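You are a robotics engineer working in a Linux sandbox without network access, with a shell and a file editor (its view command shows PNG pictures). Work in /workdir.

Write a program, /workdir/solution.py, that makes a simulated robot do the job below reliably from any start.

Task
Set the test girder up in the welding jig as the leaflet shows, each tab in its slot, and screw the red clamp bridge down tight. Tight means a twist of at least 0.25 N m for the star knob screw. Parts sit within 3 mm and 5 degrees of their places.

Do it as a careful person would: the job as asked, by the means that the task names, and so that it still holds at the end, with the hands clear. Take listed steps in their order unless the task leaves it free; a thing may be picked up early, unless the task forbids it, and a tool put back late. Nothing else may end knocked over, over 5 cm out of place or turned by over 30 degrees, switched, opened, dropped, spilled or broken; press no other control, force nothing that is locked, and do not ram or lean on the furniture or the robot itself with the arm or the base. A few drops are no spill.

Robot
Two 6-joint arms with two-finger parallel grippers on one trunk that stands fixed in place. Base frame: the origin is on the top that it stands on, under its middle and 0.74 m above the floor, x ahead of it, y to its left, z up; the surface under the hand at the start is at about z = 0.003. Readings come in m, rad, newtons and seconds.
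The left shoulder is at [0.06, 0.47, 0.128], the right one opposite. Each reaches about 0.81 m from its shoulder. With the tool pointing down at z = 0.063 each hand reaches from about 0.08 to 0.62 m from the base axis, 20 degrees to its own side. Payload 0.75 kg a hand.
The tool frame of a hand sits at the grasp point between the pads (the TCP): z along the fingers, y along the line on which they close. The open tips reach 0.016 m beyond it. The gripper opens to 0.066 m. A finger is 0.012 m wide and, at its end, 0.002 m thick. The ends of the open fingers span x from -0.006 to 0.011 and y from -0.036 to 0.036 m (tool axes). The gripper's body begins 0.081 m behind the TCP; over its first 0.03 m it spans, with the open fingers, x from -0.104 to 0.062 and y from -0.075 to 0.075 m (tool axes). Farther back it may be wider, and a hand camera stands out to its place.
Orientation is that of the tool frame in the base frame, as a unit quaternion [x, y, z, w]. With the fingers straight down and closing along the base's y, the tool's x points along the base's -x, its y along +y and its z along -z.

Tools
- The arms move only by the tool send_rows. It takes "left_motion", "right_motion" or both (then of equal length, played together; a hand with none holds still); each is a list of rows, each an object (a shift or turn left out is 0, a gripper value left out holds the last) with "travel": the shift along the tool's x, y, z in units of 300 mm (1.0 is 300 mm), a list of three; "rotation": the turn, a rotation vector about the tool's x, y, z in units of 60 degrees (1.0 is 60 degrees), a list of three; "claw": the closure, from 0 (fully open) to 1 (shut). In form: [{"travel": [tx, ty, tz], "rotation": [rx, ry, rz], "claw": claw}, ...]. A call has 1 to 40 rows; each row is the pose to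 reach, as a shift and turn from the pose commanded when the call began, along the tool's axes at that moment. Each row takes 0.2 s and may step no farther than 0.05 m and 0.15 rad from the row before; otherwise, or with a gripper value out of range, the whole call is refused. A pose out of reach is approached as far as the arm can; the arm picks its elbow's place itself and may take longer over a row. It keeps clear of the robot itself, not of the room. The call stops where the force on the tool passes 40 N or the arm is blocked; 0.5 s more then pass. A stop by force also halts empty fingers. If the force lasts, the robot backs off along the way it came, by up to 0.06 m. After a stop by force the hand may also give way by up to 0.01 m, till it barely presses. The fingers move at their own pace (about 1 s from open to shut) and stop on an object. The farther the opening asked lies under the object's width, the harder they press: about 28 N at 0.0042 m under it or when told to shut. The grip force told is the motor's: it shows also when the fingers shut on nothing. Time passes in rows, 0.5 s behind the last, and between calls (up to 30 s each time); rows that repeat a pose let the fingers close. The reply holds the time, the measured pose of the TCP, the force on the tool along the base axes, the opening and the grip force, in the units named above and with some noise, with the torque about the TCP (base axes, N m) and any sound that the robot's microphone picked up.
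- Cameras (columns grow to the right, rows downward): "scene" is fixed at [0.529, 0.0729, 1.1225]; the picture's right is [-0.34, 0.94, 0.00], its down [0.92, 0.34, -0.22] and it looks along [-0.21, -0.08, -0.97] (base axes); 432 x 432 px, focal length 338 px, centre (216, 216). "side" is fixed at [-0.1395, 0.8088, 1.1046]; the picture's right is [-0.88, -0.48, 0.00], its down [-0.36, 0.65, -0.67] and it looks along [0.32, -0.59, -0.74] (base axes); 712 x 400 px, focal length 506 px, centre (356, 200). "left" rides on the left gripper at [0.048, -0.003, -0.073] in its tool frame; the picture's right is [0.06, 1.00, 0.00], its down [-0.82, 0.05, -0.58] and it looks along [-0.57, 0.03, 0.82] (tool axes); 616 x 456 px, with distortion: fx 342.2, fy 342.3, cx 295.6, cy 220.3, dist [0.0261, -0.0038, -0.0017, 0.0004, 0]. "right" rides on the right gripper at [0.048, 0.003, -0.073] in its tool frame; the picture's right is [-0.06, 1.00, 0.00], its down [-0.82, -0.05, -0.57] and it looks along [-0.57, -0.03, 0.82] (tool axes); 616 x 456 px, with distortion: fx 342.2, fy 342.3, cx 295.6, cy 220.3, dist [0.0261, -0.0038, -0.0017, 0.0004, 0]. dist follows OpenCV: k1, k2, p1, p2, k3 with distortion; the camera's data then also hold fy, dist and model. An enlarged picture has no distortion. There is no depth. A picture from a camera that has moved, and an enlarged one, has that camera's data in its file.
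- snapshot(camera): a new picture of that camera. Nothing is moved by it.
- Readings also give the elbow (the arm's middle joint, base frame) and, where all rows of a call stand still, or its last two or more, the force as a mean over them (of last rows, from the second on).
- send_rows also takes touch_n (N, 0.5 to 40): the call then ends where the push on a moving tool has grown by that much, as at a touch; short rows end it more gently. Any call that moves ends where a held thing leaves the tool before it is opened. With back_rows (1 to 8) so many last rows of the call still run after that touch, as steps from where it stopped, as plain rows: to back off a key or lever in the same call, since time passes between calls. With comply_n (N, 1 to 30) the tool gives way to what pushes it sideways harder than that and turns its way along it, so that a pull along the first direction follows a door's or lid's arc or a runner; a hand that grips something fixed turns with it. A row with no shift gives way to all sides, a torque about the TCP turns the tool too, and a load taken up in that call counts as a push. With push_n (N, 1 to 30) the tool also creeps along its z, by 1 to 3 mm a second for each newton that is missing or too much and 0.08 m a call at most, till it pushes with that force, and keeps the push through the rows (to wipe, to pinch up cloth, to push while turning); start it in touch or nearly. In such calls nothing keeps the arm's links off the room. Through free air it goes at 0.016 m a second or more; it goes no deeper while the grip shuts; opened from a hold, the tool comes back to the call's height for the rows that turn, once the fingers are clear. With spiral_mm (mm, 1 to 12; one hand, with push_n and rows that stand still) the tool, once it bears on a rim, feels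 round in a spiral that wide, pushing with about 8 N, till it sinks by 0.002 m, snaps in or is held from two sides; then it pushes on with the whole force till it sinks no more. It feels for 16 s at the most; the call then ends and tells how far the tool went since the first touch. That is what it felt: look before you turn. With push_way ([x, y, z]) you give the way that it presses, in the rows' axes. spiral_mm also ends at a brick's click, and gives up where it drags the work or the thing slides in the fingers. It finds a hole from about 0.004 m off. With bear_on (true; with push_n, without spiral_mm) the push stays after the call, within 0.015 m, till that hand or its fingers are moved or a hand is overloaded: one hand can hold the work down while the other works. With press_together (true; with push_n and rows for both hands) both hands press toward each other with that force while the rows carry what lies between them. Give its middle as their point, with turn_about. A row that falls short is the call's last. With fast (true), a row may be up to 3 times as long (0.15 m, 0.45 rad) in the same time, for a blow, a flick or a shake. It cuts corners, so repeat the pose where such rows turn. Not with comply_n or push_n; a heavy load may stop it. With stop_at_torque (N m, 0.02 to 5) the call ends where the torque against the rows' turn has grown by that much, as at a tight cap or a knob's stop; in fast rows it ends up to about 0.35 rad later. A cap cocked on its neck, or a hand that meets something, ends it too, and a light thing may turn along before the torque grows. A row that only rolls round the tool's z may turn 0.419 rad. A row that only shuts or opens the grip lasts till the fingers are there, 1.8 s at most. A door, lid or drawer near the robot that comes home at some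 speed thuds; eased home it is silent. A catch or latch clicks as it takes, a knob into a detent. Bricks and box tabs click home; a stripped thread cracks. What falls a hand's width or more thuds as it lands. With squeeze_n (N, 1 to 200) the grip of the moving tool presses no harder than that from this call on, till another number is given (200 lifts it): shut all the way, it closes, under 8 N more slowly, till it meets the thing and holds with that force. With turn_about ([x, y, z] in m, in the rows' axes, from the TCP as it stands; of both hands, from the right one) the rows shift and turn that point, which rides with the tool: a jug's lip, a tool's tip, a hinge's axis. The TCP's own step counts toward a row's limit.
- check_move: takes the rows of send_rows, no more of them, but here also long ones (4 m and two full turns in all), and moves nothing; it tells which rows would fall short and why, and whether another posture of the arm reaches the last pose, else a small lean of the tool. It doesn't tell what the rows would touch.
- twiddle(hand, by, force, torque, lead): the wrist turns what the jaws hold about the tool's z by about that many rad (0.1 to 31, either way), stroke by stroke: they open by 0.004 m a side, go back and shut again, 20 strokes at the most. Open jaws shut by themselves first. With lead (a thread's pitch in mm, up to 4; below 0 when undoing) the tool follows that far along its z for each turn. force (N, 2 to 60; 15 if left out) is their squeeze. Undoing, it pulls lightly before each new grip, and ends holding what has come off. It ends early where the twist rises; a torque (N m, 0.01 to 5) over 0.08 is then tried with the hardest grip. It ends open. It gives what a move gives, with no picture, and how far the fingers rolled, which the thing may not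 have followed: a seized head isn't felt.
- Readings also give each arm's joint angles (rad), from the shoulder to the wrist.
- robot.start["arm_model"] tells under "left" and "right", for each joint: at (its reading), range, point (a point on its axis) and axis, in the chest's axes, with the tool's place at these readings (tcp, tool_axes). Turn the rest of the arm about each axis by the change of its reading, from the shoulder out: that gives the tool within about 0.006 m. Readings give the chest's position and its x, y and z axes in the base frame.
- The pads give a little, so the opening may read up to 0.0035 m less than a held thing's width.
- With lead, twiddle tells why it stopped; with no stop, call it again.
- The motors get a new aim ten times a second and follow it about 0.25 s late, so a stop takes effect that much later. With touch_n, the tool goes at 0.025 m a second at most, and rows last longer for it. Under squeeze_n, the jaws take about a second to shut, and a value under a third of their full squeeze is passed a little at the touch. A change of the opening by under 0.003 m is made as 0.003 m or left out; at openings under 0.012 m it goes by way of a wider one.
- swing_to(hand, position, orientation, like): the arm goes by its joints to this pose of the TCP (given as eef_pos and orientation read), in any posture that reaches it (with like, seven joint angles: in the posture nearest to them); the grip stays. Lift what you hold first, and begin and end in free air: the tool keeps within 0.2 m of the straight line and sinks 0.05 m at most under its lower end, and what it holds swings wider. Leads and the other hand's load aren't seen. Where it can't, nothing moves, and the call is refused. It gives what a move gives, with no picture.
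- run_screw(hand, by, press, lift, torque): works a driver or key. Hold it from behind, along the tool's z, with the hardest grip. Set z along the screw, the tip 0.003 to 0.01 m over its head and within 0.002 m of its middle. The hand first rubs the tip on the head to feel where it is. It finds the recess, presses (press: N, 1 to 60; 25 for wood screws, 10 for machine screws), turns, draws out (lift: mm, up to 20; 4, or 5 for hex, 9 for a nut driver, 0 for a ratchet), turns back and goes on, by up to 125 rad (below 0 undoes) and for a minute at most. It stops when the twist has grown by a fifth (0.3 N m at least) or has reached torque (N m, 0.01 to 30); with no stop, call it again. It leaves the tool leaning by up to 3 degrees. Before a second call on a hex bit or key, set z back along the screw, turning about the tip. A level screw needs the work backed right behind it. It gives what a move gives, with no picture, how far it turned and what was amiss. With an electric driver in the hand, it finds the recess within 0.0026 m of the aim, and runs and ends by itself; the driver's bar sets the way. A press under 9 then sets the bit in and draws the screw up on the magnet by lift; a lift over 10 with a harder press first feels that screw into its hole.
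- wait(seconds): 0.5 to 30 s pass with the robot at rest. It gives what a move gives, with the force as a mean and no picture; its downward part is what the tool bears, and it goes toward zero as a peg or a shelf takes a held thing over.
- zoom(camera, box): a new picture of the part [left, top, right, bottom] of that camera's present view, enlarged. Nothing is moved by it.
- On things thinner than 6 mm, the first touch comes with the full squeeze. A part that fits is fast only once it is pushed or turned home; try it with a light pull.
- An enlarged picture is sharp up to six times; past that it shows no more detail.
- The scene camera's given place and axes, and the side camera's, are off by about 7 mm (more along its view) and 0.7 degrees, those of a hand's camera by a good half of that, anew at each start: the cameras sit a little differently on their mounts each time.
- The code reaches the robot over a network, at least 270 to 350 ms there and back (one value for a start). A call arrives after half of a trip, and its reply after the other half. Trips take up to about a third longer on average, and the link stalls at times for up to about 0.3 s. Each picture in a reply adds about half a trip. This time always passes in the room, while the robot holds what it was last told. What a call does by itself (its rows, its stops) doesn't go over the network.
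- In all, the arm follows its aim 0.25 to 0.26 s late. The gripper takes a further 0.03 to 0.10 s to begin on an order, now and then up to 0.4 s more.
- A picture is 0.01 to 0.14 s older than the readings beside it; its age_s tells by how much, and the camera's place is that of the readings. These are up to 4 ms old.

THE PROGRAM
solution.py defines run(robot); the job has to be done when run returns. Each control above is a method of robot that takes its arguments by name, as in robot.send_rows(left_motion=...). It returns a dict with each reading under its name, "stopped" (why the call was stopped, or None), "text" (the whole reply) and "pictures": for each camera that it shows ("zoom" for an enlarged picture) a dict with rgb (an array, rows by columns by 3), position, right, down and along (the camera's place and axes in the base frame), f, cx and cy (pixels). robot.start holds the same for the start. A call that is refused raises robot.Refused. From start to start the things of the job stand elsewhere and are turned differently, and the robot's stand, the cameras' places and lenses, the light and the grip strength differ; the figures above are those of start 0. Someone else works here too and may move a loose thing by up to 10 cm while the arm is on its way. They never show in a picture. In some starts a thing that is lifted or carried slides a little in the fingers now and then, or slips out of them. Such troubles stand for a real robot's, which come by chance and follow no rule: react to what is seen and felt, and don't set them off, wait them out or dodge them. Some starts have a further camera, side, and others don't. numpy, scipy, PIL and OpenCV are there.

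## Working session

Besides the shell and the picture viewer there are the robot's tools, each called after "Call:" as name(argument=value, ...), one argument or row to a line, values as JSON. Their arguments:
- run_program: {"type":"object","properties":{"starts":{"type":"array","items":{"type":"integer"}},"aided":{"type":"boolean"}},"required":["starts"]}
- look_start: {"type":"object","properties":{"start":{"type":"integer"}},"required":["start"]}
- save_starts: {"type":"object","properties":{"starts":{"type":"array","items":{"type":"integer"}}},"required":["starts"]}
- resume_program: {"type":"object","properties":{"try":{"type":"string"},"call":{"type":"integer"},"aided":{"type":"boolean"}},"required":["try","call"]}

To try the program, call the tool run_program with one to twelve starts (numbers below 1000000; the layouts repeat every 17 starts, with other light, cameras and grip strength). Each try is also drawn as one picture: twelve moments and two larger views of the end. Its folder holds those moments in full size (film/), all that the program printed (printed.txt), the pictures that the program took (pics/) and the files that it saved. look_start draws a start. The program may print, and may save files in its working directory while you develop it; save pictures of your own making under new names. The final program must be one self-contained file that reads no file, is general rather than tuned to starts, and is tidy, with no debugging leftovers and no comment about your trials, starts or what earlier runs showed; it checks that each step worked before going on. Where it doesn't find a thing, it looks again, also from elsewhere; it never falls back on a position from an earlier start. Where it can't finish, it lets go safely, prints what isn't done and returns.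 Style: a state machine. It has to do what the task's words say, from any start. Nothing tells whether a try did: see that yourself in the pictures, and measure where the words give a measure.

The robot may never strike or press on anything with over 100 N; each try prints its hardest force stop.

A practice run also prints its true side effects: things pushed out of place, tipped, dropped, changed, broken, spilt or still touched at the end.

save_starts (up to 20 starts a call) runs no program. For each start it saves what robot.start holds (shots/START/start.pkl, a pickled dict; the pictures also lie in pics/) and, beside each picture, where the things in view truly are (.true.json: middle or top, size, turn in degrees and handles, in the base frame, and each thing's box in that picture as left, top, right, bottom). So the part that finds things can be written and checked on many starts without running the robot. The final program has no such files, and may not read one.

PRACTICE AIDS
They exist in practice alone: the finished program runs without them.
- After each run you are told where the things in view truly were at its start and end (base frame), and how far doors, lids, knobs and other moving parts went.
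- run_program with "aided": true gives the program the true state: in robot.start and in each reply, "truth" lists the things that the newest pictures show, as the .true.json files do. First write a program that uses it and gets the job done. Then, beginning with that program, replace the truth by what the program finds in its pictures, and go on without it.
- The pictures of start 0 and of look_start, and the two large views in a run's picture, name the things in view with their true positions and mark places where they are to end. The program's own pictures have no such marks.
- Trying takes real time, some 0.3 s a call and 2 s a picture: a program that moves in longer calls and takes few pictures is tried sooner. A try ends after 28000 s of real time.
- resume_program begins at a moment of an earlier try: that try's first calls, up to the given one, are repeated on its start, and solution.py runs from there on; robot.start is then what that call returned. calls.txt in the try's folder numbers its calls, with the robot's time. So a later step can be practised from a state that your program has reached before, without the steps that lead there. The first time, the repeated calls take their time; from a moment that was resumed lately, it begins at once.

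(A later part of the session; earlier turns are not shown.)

View /tmp/s.png

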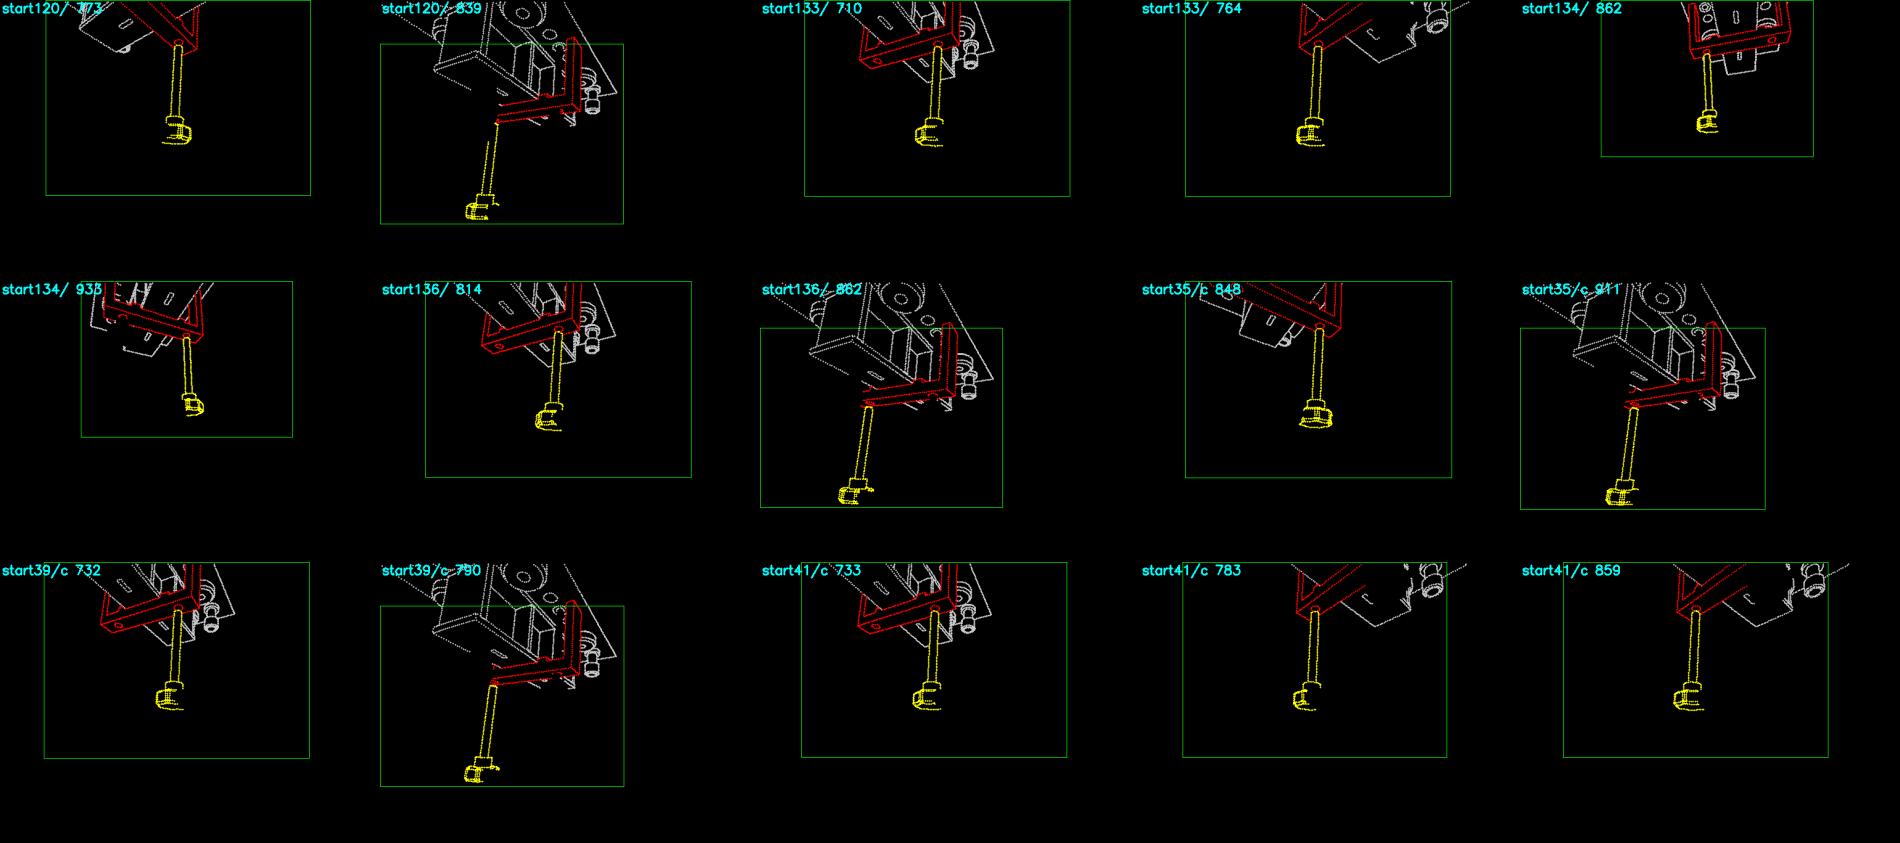

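```bash
cd /workdir; ls; cat /tmp/w2.py; cat /tmp/w1.py; wc -l src/*.py
```

```text
built_033.py
built_036.py
built_040.py
dev
pics
runs
shots
solution.py
src
src_v1
src_v10
src_v11
src_v12
src_v13
src_v14
src_v2
src_v3
src_v4
src_v5
src_v6
src_v7
src_v8
src_v9
start0
import sys,glob,copy; sys.path.insert(0,'/workdir/dev')
import tracer
from tracer import *
class B: n=0
tracer.BOT=B
ims=[]
for f in sorted(glob.glob('/workdir/runs/03[45]*/ck/*_carry.pkl')):
    job,name,n=load(f); m=job.move
    if m.part.kind is not SCREW or not m.place or m.seat.on is not job.world.jig: continue
    tracer.restep(job); job.planner.__class__=Planner
    arm=m.pick.arm; obs=job.other(arm); w=job.world
    for a in job.arms: a.wanted_leeway=0.005
    found=job.planner.held(arm,m.pick.grip,[m.seat])
    if not found: continue
    def travel(a,q):
        a.q=q
        if a.load: a.load.pose=a.tool()@a.hold
    job.travel=travel; job.gauge=lambda *a:None
    for a in job.arms: a.width=a.width if a.load else OPEN
    job.bring(*found)
    travel(arm,arm.joints_for(job.goal(job.gates[0])@inv(arm.hold)))
    v=obs.lens; v.pose=obs.camera(obs.q); v.blind=obs.fingers(obs.tool(),OPEN)+arm.bodies()
    im=np.zeros((v.height,v.width,3),np.uint8)
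    for bodies,col in (([w.jig]+[p for p in w.parts if p.seat and p.kind not in(BRIDGE,SCREW)],(200,200,200)),(w.seated(BRIDGE),(0,0,255)),([m.part],(0,255,255))):
        rows=edge_rows(v,bodies); rows=rows[v.sees(rows[:,:3],w.bodies())]
        for p in v.project(rows[:,:3]): cv2.circle(im,tuple(int(x) for x in p),1,col,-1)
    corners=np.vstack([apply(at,m.part.shape.hull) for at in (m.part.pose,m.seat.pose)]); size=max(0.17,0.04+norm(np.ptp(corners,axis=0))); target=(corners.min(0)+corners.max(0))/2
    frame=np.array([v.width,v.height]); share=max(0.2,size*v.focal[1]/norm(target-v.eye)/frame[1])
    if share<=0.85:
        c=np.clip(v.project(target)-frame*share/2,0,frame*(1-share)); cv2.rectangle(im,tuple(int(x) for x in c),tuple(int(x) for x in c+frame*share),(0,255,0),1)
    cv2.putText(im,f[18:27]+' %d'%n,(3,20),0,0.7,(255,255,0),2)
    ims.append(cv2.resize(im,(380,281),interpolation=cv2.INTER_AREA))
ims=ims[:15]
cv2.imwrite('/tmp/s.png',np.vstack([np.hstack(ims[i:i+5]) for i in range(0,15,5)]))
import sys,glob; sys.path.insert(0,'/workdir/dev')
import tracer
from tracer import *
class B: n=0
tracer.BOT=B
for f in sorted(glob.glob('/workdir/runs/03[45]*/ck/*_carry.pkl')):
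    job,name,n=load(f); m=job.move
    if m.part.kind is not SCREW or not m.place or m.seat.on is not job.world.jig: continue
    tracer.restep(job); job.planner.__class__=Planner
    arm=m.pick.arm; obs=job.other(arm)
    for a in job.arms: a.wanted_leeway=0.005
    found=job.planner.held(arm,m.pick.grip,[m.seat])
    if not found: continue
    def travel(a,q):
        keep=25*MM
        if np.abs(a.q-q).max()>0.02 and not route(a,q,job.obstacles(a),keep) and not route(a,q,job.obstacles(a),keep/2): print('   NO ROUTE',a.hand)
        a.q=q
        if a.load: a.load.pose=a.tool()@a.hold
    job.travel=travel; job.gauge=lambda *a:None
    for a in job.arms: a.width=a.width if a.load else OPEN
    t=time.time(); job.bring(*found)
    def show(g):
        toe=apply(job.goal(g),np.array([0,0,-0.095])); ray=toe-obs.camera(obs.q)[:3,3]; c=m.place.tool[:3,1]; d=unit(np.cross(c,Z))
        return 'az %4d el %2d d %3d swing %.2f'%(np.degrees(math.atan2(ray[1],ray[0])),np.degrees(angle(ray,-Z)*-1+math.pi/2),norm(ray)*1000,norm(np.cross(d,unit(ray))))
    a=show(job.gates[0])
    arm.q=arm.joints_for(job.goal(job.gates[0],18*MM)@inv(arm.hold)); m.part.pose=arm.tool()@arm.hold
    job.gates.pop(0); job.oversee()
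    print(f[14:27],n,arm.hand,'x%+d'%(m.seat.local[0,3]*1000),'lean %d'%np.degrees(angle(m.place.tool[:3,2],-Z)),'|',a,'|',show(job.gates[0]),'%.0fs'%(time.time()-t),flush=True)
   168 src/a_geom.py
   205 src/b_shape.py
   319 src/c_models.py
   600 src/d_vision.py
   383 src/e_arm.py
   415 src/f_world.py
   491 src/g_plan.py
   253 src/h_crew.py
   555 src/i_job.py
  3389 total
```

```bash
cd /workdir; cat src/h_crew.py
```

```text
from g_plan import *  # dev

# ---------------------------------------------------------------- both arms in the room

CEILING = Body(boxes(((-300, 900), (-900, 900), (0, 130)), grain=400), np.eye(4))
PATCH = Shape(PLAIN, 10)
PATCH.box((-55, 55), (-55, 55), (20, 40))
PATCH.done(60)


class Crew:
    """Gets the arms about and looks at things."""

    def __init__(self, robot):
        self.robot = robot
        self.arms = [Arm(robot, hand) for hand in HANDS]
        self.world = World([arm.foot for arm in self.arms])
        self.scene, self.last_seen = None, {}

    def other(self, arm):
        return self.arms[arm is self.arms[0]]

    def obstacles(self, arm):
        return self.world.bodies(arm.load) + self.other(arm).bodies()

    def travel(self, arm, q):
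        """Bring an arm to joint readings; the other one goes to rest if it is in the way."""
        if np.abs(arm.q - q).max() < 0.02:
            return
        other = self.other(arm)
        keep = (25 if min(len(a.sightings) for a in self.arms) > 3 else 55) * MM
        path = route(arm, q, self.obstacles(arm), keep)
        if not path and not other.load and q is not arm.rest:
            self.travel(other, other.rest)
        path = path or route(arm, q, self.obstacles(arm), keep) or route(arm, q, self.obstacles(arm), keep / 2)
        if not path:
            raise Trouble(f"there is no free way for the {arm.hand} arm")
        arm.untrim()
        arm.follow(path, 0.03 if arm.load else 0.04)

    def make_way(self, arm, joints):
        """Send the other arm to rest if it is empty and near any of these postures."""
        other = self.other(arm)
        there = [body for q in joints for body in arm.bodies(q)]
        if not other.load and clearance(other, other.q, there, 45 * MM) < 45 * MM:
            self.travel(other, other.rest)

    def scene_view(self):
        """A sharp view of the whole table from the fixed camera, with the arms out of the way."""
        for arm in self.arms:
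            self.travel(arm, arm.rest)
        whole = self.robot.snapshot(camera="scene")["pictures"]["scene"]
        view, tiles = View(whole), []
        half = min(view.width, view.height) // 6
        for x, y in itertools.product((0.1, 0.45), (-0.55, -0.2, 0.15, 0.5)):
            centre = np.clip(view.project(np.array([x, y, 0.0])), half, (view.width - half, view.height - half))
            box = [int(v) for v in np.r_[centre - half, centre + half]]
            tiles.append(self.robot.zoom(camera="scene", box=box)["pictures"]["zoom"])
        self.scene = self.from_afar(mosaic(whole, tiles, 3))
        return self.scene

    def from_afar(self, view):
        view.cov = spread((7, 7, 12), 0.7, view.pose[:3, :3])
        view.blind = [body for arm in self.arms for body in arm.bodies()]
        return view

    def overviews(self):
        """Views of the whole table, from one camera after another."""
        yield self.scene_view()
        yield self.scene_view()
        if "side" in self.robot.start["pictures"]:
            yield self.from_afar(View(self.robot.snapshot(camera="side")["pictures"]["side"]))
        for arm in self.arms:
            q = arm.solve(pose((0.3, arm.side * 0.2, 0.38), rot(Y * 150 * DEG)))
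            if q is not None:
                self.travel(arm, q)
                yield arm.look()

    def sight(self, arm, target, size=None):
        """A hand's view, with its pose and the arm's model corrected by the fixture nearest to the target.

        An empty hand that has not moved since it took its bearings from the jig keeps them. It takes none from the
        bridge while the other hand holds a screw.
        """
        view = arm.look(target if size else None, size)
        view.blind += self.other(arm).bodies()
        if arm.bearings and np.abs(arm.bearings[0] - view.q).max() < 4e-4:
            view.cov = arm.bearings[1]
            return view
        world, below = self.world, [np.r_[target[:2], 5 * MM]]
        fixtures = sorted(world.fixtures, key=lambda body: body.shape.distance(apply(inv(body.pose), below), 1))
        if np.trace(view.cov[:3, :3]) > (8 * MM) ** 2:
            fixtures = fixtures[:1]
            self.place_by_rings(view)
        loose = [BRIDGE for part in world.parts if part is self.other(arm).load and part.kind is SCREW]
        for fixture in fixtures:
            if world.anchor(view, fixture, *loose):
                if not arm.load:
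                    arm.learn(view, view.cov + spread(0.8, 0.2) * (fixture is not world.jig))
                if not arm.load and fixture is world.jig:
                    arm.bearings = view.q, view.cov
                break
        arm.trim(view)
        return view

    def place_by_rings(self, view):
        jig = self.world.jig
        pairs = ring_pairs(view, jig.pose)
        if pairs:
            fit = fit_points(view, apply(jig.pose, pairs[0]), pairs[1], view.eye, view.cov)
            view.pose, view.cov = fit.unmoved(view.pose), 4 * fit.cov + spread(1, 0.3)

    def look_at(self, arm, subject, merit, distances, elevations, obstacles=(), stay=True):
        """Bring a hand's camera to the best place from which it sees the subject; returns whether there is one."""
        options = outlooks(arm, subject.middle, distances, elevations) + [arm.q] * stay
        q = vantage(arm, options, merit, subject, self.obstacles(arm) + list(obstacles), 35 * MM)
        if q is not None:
            self.travel(arm, q)
            if arm.width < OPEN - 4 * MM:
                arm.spread_fingers(OPEN)
        return q is not None

    def nearest_arms(self, point):
        return sorted(self.arms, key=lambda arm: norm(point - arm.chain.shoulder))

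    def surround(self, point):
        """Views of a place from three sides."""
        place, views = Body(PATCH, pose(point * (1, 1, 0))), []

        def merit(q):
            way = arm.camera(q)[:3, 3] - place.middle
            apart = min([angle(way, view.eye - place.middle) for view in views] + [1.0])
            return (apart > 0.4) * apart ** 3 * math.exp(-0.4 * norm((q - arm.q) * LEVERS) - 0.3 * abs(q[3]))

        for arm in np.repeat(self.nearest_arms(point), 3):
            if len(views) < 3 and self.look_at(arm, place, merit, (0.27, 0.33), (40, 55), stay=False):
                views.append(self.sight(arm, place.middle, 0.25))
        return views

    def examine(self, part, pick=None):
        """Find a part again from near by, if possible near the stance that picks it; returns whether it is there."""
        arms = [pick.arm, self.other(pick.arm)] if pick else self.nearest_arms(part.spot)
        faces, seen = unit(1 / part.shape.half), False

        def merit(q):
            broadside = min(1.0, np.abs(unit(arm.camera(q)[:3, 3] - part.spot) @ part.pose[:3, :3]) @ faces / 0.5)
            effort = 0.7 * norm((q - near) * LEVERS) + 0.3 * abs(q[5] - near[5]) + 0.5 * abs(q[3])
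            return broadside ** 2 * math.exp(-effort)

        for arm in () if part.doubtful and part.shape.paint == PLAIN else arms:
            near = pick.q if pick and arm is pick.arm else arm.q
            if self.look_at(arm, part, merit, (0.24, 0.3), (40, 55, 70)):
                seen = self.world.review(self.sight(arm, part.spot), part)
                break
        if not seen or (part.propped and part.shape.paint != PLAIN):
            seen = self.world.refind(self.surround(part.spot), part, 0.13) or seen
        if not seen:
            self.forget(part)
        part.doubtful = False
        return part in self.world.parts

    def forget(self, part):
        self.world.parts.remove(part)
        if not part.doubtful:
            self.last_seen[part.kind] = part.spot

    def settle_doubts(self):
        for part in [part for part in self.world.parts if part.doubtful]:
            self.examine(part)

    def seek(self, kind):
        """Look for a missing part round the place where one of its kind was last, and then all over the table."""
        spot = self.last_seen.get(kind)
        if spot is not None and self.world.missing(kind):
            self.world.parts += self.world.find(self.surround(spot), kind, spot, 0.13, 1)
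        self.sweep([kind], spot)

    def watch(self, arm, subject, postures):
        """Bring the other hand's camera to where it sees the subject from the side on which the fingers close."""
        observer, closing = self.other(arm), arm.tool(postures[0])[:3, 1]
        own = unit(subject.middle - arm.camera(postures[0])[:3, 3])
        toe = apply(subject.pose, subject.toes).mean(0, keepdims=True)
        hiders = [part for part in self.world.parts if part.seat and arm.load.kind is SCREW]

        def merit(q):
            eye = observer.camera(q)[:3, 3]
            ray = subject.middle - eye
            aspect = 0.3 * norm(np.cross(own, unit(ray))) ** 2 + (closing @ unit(ray)) ** 2
            effort = 0.25 * norm((q - observer.q) * LEVERS) + 0.1 * abs(q[3]) + 0.15 * (q is not observer.q)
            hidden = any(part.hides(eye, toe, 3 * MM)[0] for part in hiders)
            return aspect / max(norm(ray), 0.26) * math.exp(-effort - 2 * hidden)

        self.look_at(observer, subject, merit, (0.26, 0.33, 0.42), (25, 38, 52),
                     [body for q in postures for body in arm.bodies(q)])

    def sweep(self, kinds, hint):
        """Search the table with the hands' cameras until no part of these kinds is missing, the likely places first."""
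        world = self.world
        across = world.jig.place[1] + np.arange(-0.55, 0.56, 0.05)
        cells = np.array(list(itertools.product(np.arange(0, 0.71, 0.05), across, [35 * MM])))
        weight = 1.0 + 4 * ~self.scene.sees(cells, world.bodies())
        for fixture in world.fixtures:
            weight += 3 * fixture.hides(self.scene.eye, cells * (1, 1, 0))
        for body in world.stand + [world.leaflet] * bool(world.leaflet):
            weight *= ~body.hides(body.middle + Z, cells * (1, 1, 0.3))
        if world.block:
            weight *= 1 + 4 * (np.linalg.norm(cells - world.block.middle, axis=1) < 0.4)
        if hint is not None:
            weight *= 1 + 50 * np.exp(-np.linalg.norm((cells - hint)[:, :2], axis=1) / 0.08)
        apart = np.linalg.norm(cells[:, None] - cells, axis=2)
        while weight.any() and any(map(world.missing, kinds)):
            cell = (np.exp(-(apart / 0.09) ** 2) @ weight * (weight > 0)).argmax()
            for arm in self.nearest_arms(cells[cell]):
                if self.look_at(arm, Body(DISC.shape, pose(cells[cell])),
                                lambda q: math.exp(-0.5 * norm((q - arm.q) * LEVERS) - 0.5 * abs(q[3])),
                                (0.3, 0.36), (50, 70), stay=False):
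                    view = self.sight(arm, cells[cell])
                    world.find_missing(view, cells[cell], 0.22)
                    weight[view.sees(cells, world.bodies()) & (apart[cell] < 0.17)] = 0
                    self.settle_doubts()
                    break
            weight[apart[cell] < 0.06] = 0

    def calibrate(self, arm):
        """Learn an arm's faults from views of the jig, each taken where its camera's pose is least known."""
        for roll in (0, 1.2, -1.2):
            self.travel(arm, np.r_[arm.rest[:5], roll])
            if arm.learn_fingers():
                break
        else:
            raise Trouble(f"the {arm.hand} camera does not make out its fingers")
        jig, views = self.world.jig, []
        options = outlooks(arm, jig.place, (0.27, 0.36), (45, 65, 85), (0, 60, 120, 180, 240, 300))
        options = [q for q in options if room(arm.bodies(q)[:3], [CEILING], 30 * MM) >= 30 * MM]
        noise = np.linalg.inv(spread(1, 0.3))

        def merit(q):
            if not arm.sightings:
                return math.exp(-abs(q[3]) - 0.2 * abs(q[5])) * arm.camera(q)[2, 3]
            return np.linalg.slogdet(np.eye(6) + arm.doubt(q) @ noise)[1] * math.exp(-0.1 * norm((q - arm.q) * LEVERS))

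        for _ in range(12):
            q = vantage(arm, options, merit, jig, self.obstacles(arm), 60 * MM)
            if q is None or len(arm.sightings) >= 6:
                break
            options = [option for option in options if np.abs(option - q).max() > 0.25]
            self.travel(arm, q)
            known = len(arm.sightings)
            view = self.sight(arm, jig.place)
            views += [view] * (len(arm.sightings) > known)
        if len(views) < 4:
            raise Trouble(f"the {arm.hand} camera does not make out the jig")
        return views
```

```bash
cd /workdir; cat src/i_job.py
```

```text
from h_crew import *  # dev

# ---------------------------------------------------------------- the job

PATIENCE = 24
STROKE = 6 * 2 * math.pi / 7
# The wrist's own friction counts in its reading, so both lie above the 0.25 N m that the screws need.
TWIST_NEEDED, TWIST_AIMED = 0.42, 0.58


class Job(Crew):
    """The state machine: each state is a method that returns the next one."""

    def __init__(self, robot):
        super().__init__(robot)
        self.planner = Planner(self.world, self.arms)
        self.move = self.giver = self.lost = None
        self.gates, self.tight = [], []
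        self.tries = self.retreats = self.progress = self.setbacks = 0
        self.ready = self.searched = False

    def run(self, state):
        while state:
            try:
                state = state()
            except (Trouble, self.robot.Refused) as trouble:
                print(f"Trouble: {trouble}")
                state = self.recover if self.patient() else self.give_up

    def patient(self):
        """Count one more attempt; returns whether the job has moved on lately."""
        done = sum(bool(part.seat) for part in self.world.parts) + len(self.tight)
        self.setbacks = 0 if done > self.progress else self.setbacks + 1
        self.progress = max(self.progress, done)
        return self.setbacks < PATIENCE

    # -- getting to know the place

    def wake(self):
        for arm in self.arms:
            arm.sync()
        return self.survey

    def survey(self):
        world = self.world
        for view in self.overviews():
            if not world.jig:
                world.find_jig(view)
            if world.jig and world.anchor(view, world.jig):
                world.find_fixtures(view)
                world.find_missing(view)
                if world.rack and world.block and world.leaflet:
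                    break
        if not world.jig or not world.rack:
            raise Trouble("the jig or the rack is not to be seen")
        return self.learn_arms

    def learn_arms(self):
        world, views = self.world, []
        for arm in self.arms:
            views += self.calibrate(arm)
            self.travel(arm, arm.rest)
        world.pole.pose = pose(np.mean([arm.foot.place - arm.footing for arm in self.arms], axis=0))
        for fixture in world.fixtures[1:]:
            fit = align(views, [fixture], world.bodies(fixture), fixture.middle, spread((2, 2, 0.05), (0, 0, 0.5)))
            if fit.support > 0.2:
                for body in [fixture] + [p for p in world.parts if p.distance(fixture, 3 * MM) < 3 * MM]:
                    body.pose = fit.moved(body.pose)
        self.ready = True
        return self.take_stock(views)

    def take_stock(self, views):
        """Make sure of every part, so that none stands unseen in the arms' way."""
        world = self.world
        self.settle_doubts()
        for view in views:
            world.find_missing(view, world.jig.place, 0.3)
        self.settle_doubts()
        self.sweep(NEEDED, None)
        return self.choose

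    def search(self):
        """Look again for the parts that the next step needs, and at what seems to be in their way."""
        world, seats = self.world, self.world.open_seats()
        kind, loose = seats[0].kind, [part for part in world.parts if not part.seat]
        wanted = [part for part in loose if part.kind is kind] + [Body(kind.shape, seat.pose) for seat in seats]
        for part in loose:
            if part in wanted or (part.shape.paint != PLAIN and min(part.distance(b, 0.03) for b in wanted) < 0.03):
                self.examine(part)
        if world.missing(kind):
            view = self.scene_view()
            world.anchor(view, world.jig)
            world.find_missing(view)
            self.settle_doubts()
        self.seek(kind)
        self.searched = True
        return self.choose

    def retrace(self):
        kind, self.lost = self.lost, None
        self.seek(kind)
        return self.choose

    def shove(self):
        """Push a part that no grip suits, or that lies in the way, out of its tight place."""
        self.searched = False
        found = self.planner.next_shove(self.world.open_seats())
        if not found:
            return self.search
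        part, stance, shift = found
        arm = stance.arm
        self.make_way(arm, [stance.q])
        arm.spread_fingers(0)
        self.travel(arm, arm.joints_for(shifted(stance.tool, Z * SHOVE_RISE)))
        self.sight(arm, part.spot)
        arm.poise(shifted(stance.tool, Z * 15 * MM), -Z, [PINCH], 1.2 * MM)
        if arm.advance(stance.tool, -Z, 0) < 3 * MM:
            arm.reach(shifted(arm.tool(), shift + unit(shift) * 3 * MM), 15 * MM, 0.004)
            part.pose = shifted(part.pose, shift)
        arm.reach(shifted(arm.tool(), Z * SHOVE_RISE - unit(shift) * 5 * MM), 10 * MM)
        part.doubtful = True
        self.examine(part)
        return self.choose

    # -- one part

    def choose(self):
        seats = self.world.open_seats()
        if not self.patient():
            return self.give_up
        if self.lost:
            return self.retrace
        self.settle_doubts()
        for part in self.world.parts:
            self.move = part.leans and self.planner.again(part, part.seat)
            if self.move:
                return self.grasp
        if not seats:
            return self.tighten
        known = any(part.kind is seats[0].kind and not part.seat for part in self.world.parts)
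        self.move = self.planner.next_move(seats) if known else None
        if self.move:
            self.searched = False
            return self.inspect
        return self.shove if known and self.searched else self.search

    def inspect(self):
        """Look at the part and its neighbours from near by, and plan the move again."""
        part, seat = self.move.part, self.move.seat
        self.make_way(self.move.pick.arm, [self.move.pick.q])
        was_seated, part.seat = part.seat, None
        if not self.examine(part, self.move.pick) or (not was_seated and self.world.claim(part)):
            return self.choose
        self.move = self.planner.again(part, seat)
        return self.grasp if self.move else self.choose

    def hover(self):
        """Bring the open hand before the part, and look at it from there."""
        part, pick = self.move.part, self.move.pick
        arm = pick.arm
        self.make_way(arm, [pick.q])
        self.travel(arm, arm.joints_for(pick.tool @ pose(-Z * pick.back)))
        arm.spread_fingers(pick.opening)
        return self.sight(arm, part.spot)

    def straddle(self):
        """Bring the open fingers to both sides of the part; returns the tool's pose that was aimed at."""
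        part, pick = self.move.part, self.move.pick
        arm, tool = pick.arm, part.twin_near(pick.at) @ pick.local
        way, play = tool[:3, 2], (pick.opening - pick.grip.width) / 2
        arm.poise(shifted(tool, -way * 20 * MM), way, [PINCH], play / 4)
        short = arm.advance(tool, way, 0)
        if short > 1.5 * MM and arm.advance(tool, way, min(short, 5 * MM), 1.5) > 4 * MM:
            raise Trouble(f"the fingers do not get down to the {part.name}")
        return tool

    def grasp(self):
        part, pick = self.move.part, self.move.pick
        arm, view = pick.arm, self.hover()
        if part.seat:
            self.world.check_seated([view], part.kind)
            if not part.leans:
                return self.choose
        else:
            guesses = part.near(part.cov + part.loose(1.2, 1.5)), part.near(part.loose(5, 6), 5)
            if self.world.follow([view], part, *guesses, least=0.27 if pick.grip.width < 8 * MM else 0.38) is False:
                raise Trouble(f"the {part.name} is no longer where it was")
        tool = self.straddle()
        arm.spread_fingers(0)
        if not self.holds(arm):
            raise Trouble(f"the fingers did not close on the {part.name}")
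        off = apply(inv(arm.tool()), apply(tool, PINCH)) - PINCH
        if part.seat:
            arm.take(part, inv(arm.tool()) @ part.pose)
            return self.straighten
        arm.take(part, part.kind.twin_near(pose(off * (1, 0, 1)) @ inv(pick.grip.tool), inv(tool) @ part.pose))
        if self.giver:
            giver, self.giver = self.giver, None
            self.withdraw(giver)
        else:
            self.tries = self.retreats = 0
            arm.reach(shifted(arm.tool(), Z * pick.rise), 5 * MM)
        return self.carry

    def straighten(self):
        """Stand a plate up that has tipped in its slot."""
        part, arm = self.move.part, self.move.pick.arm
        arm.reach(slid_to(part.seat.pose, part.pose) @ inv(arm.hold), 1.2 * MM, 2 * MM)
        part.seat = None
        return self.release

    def holds(self, arm):
        width = self.move.pick.grip.width
        return 0.7 * width - 1.5 * MM < arm.width < width + 6 * MM

    def gauge(self, arm, gate=None, odds=3):
        """Measure how a part lies in the fingers, given the odds against its having slid.

        At a gate the other hand looks too; where the two views disagree, each gives way as far as it is in doubt.
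        """
        part, world = arm.load, self.world
        if not self.holds(arm):
            raise Trouble(f"the {part.name} has left the fingers")
        own, *other = views = self.views(arm, bool(gate))
        world.check_seated(views, gate and gate.guide)
        arm.trim(own)
        slack = [own.slack(part.spot) + view.slack(part.spot) for view in other]
        edge_on = not gate and arm.width < 8 * MM
        fit = world.track(views, part, *arm.slides(odds)[:1 if edge_on else None], slack=slack)
        if gate and fit is False:
            fit = self.move.entry is None and world.track(views, part, *arm.swings(), slack=slack, least=0.45)
            fit = fit or world.track(views, part, arm.slides(odds)[0], slack=slack, least=0.2)
            if fit is False:
                raise Trouble(f"the {part.name} is not where it should be in the fingers")
        arm.hold = inv(arm.tool()) @ part.pose
        if gate and fit:
            step = own.slack(fit.pivot) @ np.linalg.solve(slack[0], fit.slips[1])
            arm.base, part.pose = nudged(arm.base, step, fit.pivot), nudged(part.pose, step, fit.pivot)

    def views(self, arm, watched):
        """The hand's own view of the moving part and, if it is watched, the other's view of it and of its seat.

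        A screw may take the bridge along, so that is measured before the screw's hand takes its bearings from it.
        """
        part, views = self.move.part, []
        if watched:
            corners = np.vstack([apply(at, part.shape.hull) for at in (part.pose, self.move.seat.pose)])
            size = max(0.17, 0.04 + norm(np.ptp(corners, axis=0)))
            views.append(self.sight(self.other(arm), (corners.min(0) + corners.max(0)) / 2, size))
            self.world.check_seated(views, part.kind is SCREW and BRIDGE)
        own = self.sight(arm, part.spot)
        for view in views:
            view.blind[2:] = arm.bodies()
        return [own] + views

    def goal(self, gate=None, height=None):
        """The pose of the moving part in its seat, or at a gate, or at a height in line with a gate."""
        seat, place = self.move.seat, self.move.place
        at = seat.kind.twin_near(self.world.guided(seat, gate and gate.guide), place.tool @ place.arm.hold)
        if gate:
            at = shifted(at, seat.pose[:3, :3] @ np.r_[gate.shift[:2], gate.shift[2] if height is None else height])
        return at

    def carry(self):
        """See how the part lies in the fingers, and bring it over its seat with the other hand looking on."""
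        move = self.move
        arm = move.pick.arm
        self.gauge(arm)
        found = self.planner.held(arm, move.pick.grip, [move.seat])
        return self.bring(*found) if found and (move.place or found[0].cost < HANDOVER) else self.offer

    def offer(self):
        """Hold the part out to the other hand, which can take it by a grip that suits the seat better."""
        move, arm = self.move, self.move.pick.arm
        end = self.planner.site(move.part, move.seat)
        places = [place for each in self.arms for place in end.shortlist(each)]
        handover = cheapest_handover(move.part, arm, Grip(inv(arm.hold), move.pick.grip.width, 0), places)
        stances = handover and self.planner.meeting(arm, self.other(arm), move.pick.grip, handover)
        self.tries += 1
        if not stances or self.tries > 5:
            raise Trouble(f"the {move.part.name} can't be set as it is held")
        giving, taking = stances
        self.make_way(arm, [giving.q])
        self.travel(arm, giving.q)
        self.gauge(arm)
        if not finger_gap(Grip(inv(arm.hold), giving.grip.width, 0), Grip(taking.local, taking.grip.width, 0)):
            return self.offer
        self.giver, move.pick, move.place = giving, taking, handover.place
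        return self.grasp

    def bring(self, place, seat):
        move, arm = self.move, place.arm
        move.place, move.seat, move.entry = place, seat, None
        self.gates, self.tries = list(seat.gates), 0
        aside = seat.pose[:3, :3] @ (seat.gates[0].shift * (1, 1, 0)) if seat.gates else np.zeros(3)
        move.postures = [place.q, arm.joints_for(place.tool @ pose(-Z * place.back)),
                         arm.joints_for(shifted(place.tool, aside + Z * (place.rise + 5 * MM)))]
        self.make_way(arm, move.postures)
        self.travel(arm, move.postures[-1])
        if not seat.gates:
            return self.set_down
        self.oversee()
        self.gauge(arm, seat.gates[0])
        return self.line_up

    def oversee(self):
        """Have the other hand look at the gate from which the part goes down next."""
        arm, gate = self.move.pick.arm, next(gate for gate in self.gates if not gate.aside)
        self.watch(arm, Body(arm.load.shape, self.goal(gate)), self.move.postures)

    def line_up(self):
        """Bring the part to its next gate, as the cameras measure it."""
        arm, gate = self.move.pick.arm, self.gates[0]
        toes = Body(arm.load.shape, self.goal(gate)).toes
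        for _ in range(3):
            tool = self.goal(gate) @ inv(arm.hold)
            stray = np.zeros(6) if self.move.entry is None else gap(arm.tool(self.move.entry), tool)
            if norm(stray[:2]) > 8 * MM or norm(stray[3:]) > 7 * DEG:
                raise Trouble(f"the {arm.load.name} would drag the bridge along")
            arm.poise(tool, -Z, apply(arm.hold, toes), gate.play)
            self.gauge(arm, gate, 6)
            across, along = arm.miss(self.goal(gate) @ inv(arm.hold), -Z, apply(arm.hold, toes))
            if across < 1.4 * gate.play and abs(along) < 3.5 * MM:
                break
        if gate.aside:
            self.gates.pop(0)
            return self.line_up
        return self.insert

    def insert(self):
        """Lower the part from its gate to the next one or into its seat, and feel for the way in if it stays up."""
        part, arm, gate = self.move.part, self.move.pick.arm, self.gates[0]
        last = len(self.gates) == 1
        goal = self.goal(gate, 0 if last else self.gates[1].shift[2] + 12 * MM)
        blocked = arm.advance(goal @ inv(arm.hold), -Z, 3 * MM) > 2.5 * MM
        if blocked and self.tries:
            arm.press(7, spiral_mm=2.5)
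        self.gauge(arm, gate, 4 if blocked else 8)
        toes = Body(part.shape, goal).toes
        miss = apply(part.pose, toes) - apply(goal, toes)
        heights = miss[:, 2]
        # Fingertips that reach past the part's underside touch down first; it then falls that little way.
        fall = min(4 * MM, -room(arm.fingers(goal @ inv(arm.hold), arm.width), self.world.fixtures, 0))
        down = max(heights.mean(), heights.max() - 2.2 * MM) < self.move.seat.proud + fall
        if (down and norm(miss.mean(0)[:2]) < 3.5 * MM) or (not last and heights.max() < 50 * MM):
            self.gates.pop(0)
            self.move.entry = None if last else arm.q
            if last:
                return self.release
            self.oversee()
            return self.line_up
        self.tries += 1
        arm.reach(shifted(arm.tool(), Z * (max(gate.shift[2] - heights.min(), 0) + 6 * MM)), 4 * MM, 0.004)
        self.gauge(arm, gate)
        if self.tries == 4 or not self.planner.held(arm, self.move.pick.grip, [self.move.seat]):
            self.world.suspect(self.move.seat, part)
            raise Trouble(f"the {part.name} does not go into its seat")
        return self.line_up

    def set_down(self):
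        """Stand the part on a level top."""
        arm = self.move.pick.arm
        arm.poise(shifted(self.goal(), Z * 12 * MM) @ inv(arm.hold), -Z, [PINCH], 4 * MM)
        arm.advance(self.goal() @ inv(arm.hold), -Z, 5 * MM)
        return self.release

    def release(self):
        self.withdraw(self.move.place)
        return self.verify

    @staticmethod
    def withdraw(stance):
        arm = stance.arm
        arm.relax()
        arm.take(None, None)
        arm.spread_fingers(max(stance.opening, 14 * MM))
        arm.reach(arm.tool() @ pose(-Z * stance.back), 10 * MM)

    def verify(self):
        """See whether the part has stayed where it was put."""
        move, world = self.move, self.world
        part, arm = move.part, move.pick.arm
        views = self.views(arm, bool(move.seat.gates))
        world.check_seated(views, *UPRIGHT_PLATES * (part.kind in UPRIGHT_PLATES))
        guesses = [part.near(part.loose(2, 3), 3)]
        if move.seat in world.open_seats():
            guesses += part.stands(slid_to(move.seat.pose, part.twin_near(move.seat.pose)))
        seen = world.track(views, part, *guesses, slack=[view.slack(part.spot) for view in views])
        if not seen and not self.examine(part):
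            self.sweep([part.kind], part.spot)
        elif move.seat in world.open_seats() and not world.claim(part):
            part.failures.append((arm, move.pick.grip))
        self.move = None
        return self.choose

    # -- the screws

    def tighten(self):
        """Bring a hand straight over a screw that is not tight yet."""
        slack = [part for part in self.world.seated(SCREW) if part not in self.tight]
        if not slack:
            return self.look_over
        part = slack[0]
        site = self.planner.site(part, holds=[(arm, KNOB) for arm in self.arms])
        if not site.options:
            raise Trouble(f"no hand gets over the {part.name}")
        hold = min(site.options, key=lambda hold: site.options[hold][0].cost + part.failures.count(hold))
        stance = site.options[hold][0]
        stance.opening, stance.back = OPEN, 18 * MM
        self.move, self.tries = Move(part, stance, stance, part.seat, 0), 0
        stance.arm.spread_fingers(OPEN)
        other = self.other(stance.arm)
        self.travel(other, other.rest)
        self.hover()
        return self.turn

    def thread_left(self):
        """Measure how far the screw under the hand still has to go down."""
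        part, arm = self.move.part, self.move.pick.arm
        guesses = [part.near(part.loose((0.4, 0.4, 2), 0.4)), part.near(part.loose((1, 1, 6), 1.5), 5)]
        if not self.world.track([self.sight(arm, part.spot)], part, *guesses):
            part.seat = None
            raise Trouble(f"the {part.name} is not in its hole")
        return part.place[2] - JIG_TOP - BRIDGE_TOP

    def turn(self):
        """One stroke of the wrist: back with the fingers open, and on with the knob between them."""
        part, arm = self.move.part, self.move.pick.arm
        arm.spread_fingers(58 * MM)
        arm.roll(-STROKE / 2)
        before, left = part.place[2], self.thread_left()
        self.tries = 0 if part.place[2] < before - 0.6 * MM else self.tries + 1
        if self.tries > 4:
            return self.reseat if left > 7 * MM else self.recover
        arm.reach(part.twin_near(arm.tool() @ inv(KNOB.tool)) @ KNOB.tool, 2.5 * MM)
        arm.spread_fingers(0)
        if not self.holds(arm):
            raise Trouble(f"the fingers did not close on the {part.name}")
        resisted = arm.roll(STROKE / 2, 0.4 if left > 2.5 * MM else 0.12, stop_at_torque=0.15)
        return self.pull_tight if resisted or arm.twist > 0.2 else self.turn

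    def reseat(self):
        """Take out a screw whose thread does not catch, to put it in anew."""
        part, pick = self.move.part, self.move.pick
        pick.arm.reach(pick.arm.tool() @ pose(-Z * pick.back), 10 * MM)
        part.seat, self.move = None, self.planner.again(part, part.seat)
        return self.grasp if self.move and self.patient() else self.choose

    def pull_tight(self):
        """Turn on by small steps until the twist is well past what is asked, or the fingers slip."""
        part, pick = self.move.part, self.move.pick
        arm, most = pick.arm, 0.0
        for _ in range(20):
            if most > TWIST_AIMED or arm.twist < most - 0.15 or arm.command[5] > arm.limits[5, 1] - 0.1:
                break
            arm.roll(arm.command[5] + 0.04)
            most = max(most, arm.twist)
        arm.relax()
        arm.spread_fingers(58 * MM)
        if most < TWIST_NEEDED:
            return self.turn
        if self.thread_left() > 1.5 * MM:
            raise Trouble(f"the {part.name} jams above the bridge")
        self.tight.append(part)
        arm.reach(arm.tool() @ pose(-Z * pick.back), 10 * MM)
        self.move = None
        return self.choose

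    # -- endings and mishaps

    def look_over(self):
        """See the finished work from three sides; a part that has left its seat counts as not set."""
        views = self.surround(self.world.jig.place)
        for part in self.world.check_seated(views, DISC, STUD, TOP_FLANGE, BRIDGE):
            part.seat = None
        return self.finish

    def recover(self):
        """Get the hand clear after a trouble, and set down what it still holds."""
        if not self.ready:
            return self.survey
        if not self.move:
            return self.choose
        part, pick = self.move.part, self.move.pick
        arm = pick.arm
        part.failures.append((arm, pick.grip))
        reply = self.robot.wait(seconds=1)
        for each in self.arms:
            each.read(reply)
        if arm.load and self.holds(arm):
            return self.put_back
        if arm.load:
            self.forget(part)
            self.lost = part.kind
            arm.take(None, None)
        if self.giver:
            self.move.pick, self.move.place, self.giver = self.giver, None, None
        else:
            self.move = None
        if clearance(arm, arm.q, self.obstacles(arm), 15 * MM) < 15 * MM:
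            arm.spread_fingers(max(arm.width, pick.opening))
            arm.reach(arm.tool() @ pose(-Z * pick.back), 10 * MM)
        return self.carry if self.move else self.choose

    def put_back(self):
        """Lift the held part clear and take it to a berth, from where it can be picked up anew.

        If that fails it goes on a level top, and if that fails too, straight down.
        """
        part, pick, place = self.move.part, self.move.pick, self.move.place
        arm, self.retreats = pick.arm, self.retreats + 1
        if self.move.entry is not None:
            entry, self.move.entry = arm.tool(self.move.entry), None
            arm.reach(shifted(entry, Z * (place.tool[2, 3] + place.rise - entry[2, 3])), 8 * MM, 0.004)
        for _ in range(6):
            if self.retreats < 3 and clearance(arm, arm.q, self.obstacles(arm), 10 * MM) < 10 * MM:
                arm.reach(shifted(arm.tool(), Z * 20 * MM), 8 * MM)
        berths = [berth for berth in self.world.berths(part, part.place, 0)
                  if berth.on is not self.world.jig and self.retreats < (2 if berth.gates else 4)]
        found = self.planner.held(arm, pick.grip, berths)
        if found:
            return self.bring(*found)
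        self.let_go(arm)
        return self.recover

    def let_go(self, arm):
        """Lower what an arm holds until it touches, and open the fingers."""
        for _ in range(4):
            height = arm.tool()[2, 3]
            if arm.press(3) or arm.tool()[2, 3] > height - 50 * MM:
                break
        arm.spread_fingers(arm.width + 12 * MM)
        arm.reach(arm.tool() @ pose(-Z * 50 * MM), 10 * MM)

    def give_up(self):
        for arm in self.arms:
            with contextlib.suppress(Trouble, self.robot.Refused):
                if arm.load:
                    self.let_go(arm)
            arm.take(None, None)
        return self.finish

    def finish(self):
        for arm in self.arms:
            with contextlib.suppress(Trouble, self.robot.Refused):
                self.travel(arm, arm.rest)
        undone = [f"{count - len(self.world.seated(kind))} x {kind.name} not set" for kind, count in NEEDED.items()
                  if len(self.world.seated(kind)) < count]
        undone += [f"{2 - len(self.tight)} x {SCREW.name} not tight"] * (len(self.tight) < 2)
        print("Not done: " + "; ".join(undone) if undone else "The girder is set up and clamped.")


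def run(robot):
    job = Job(robot)
    job.run(job.wake)
```

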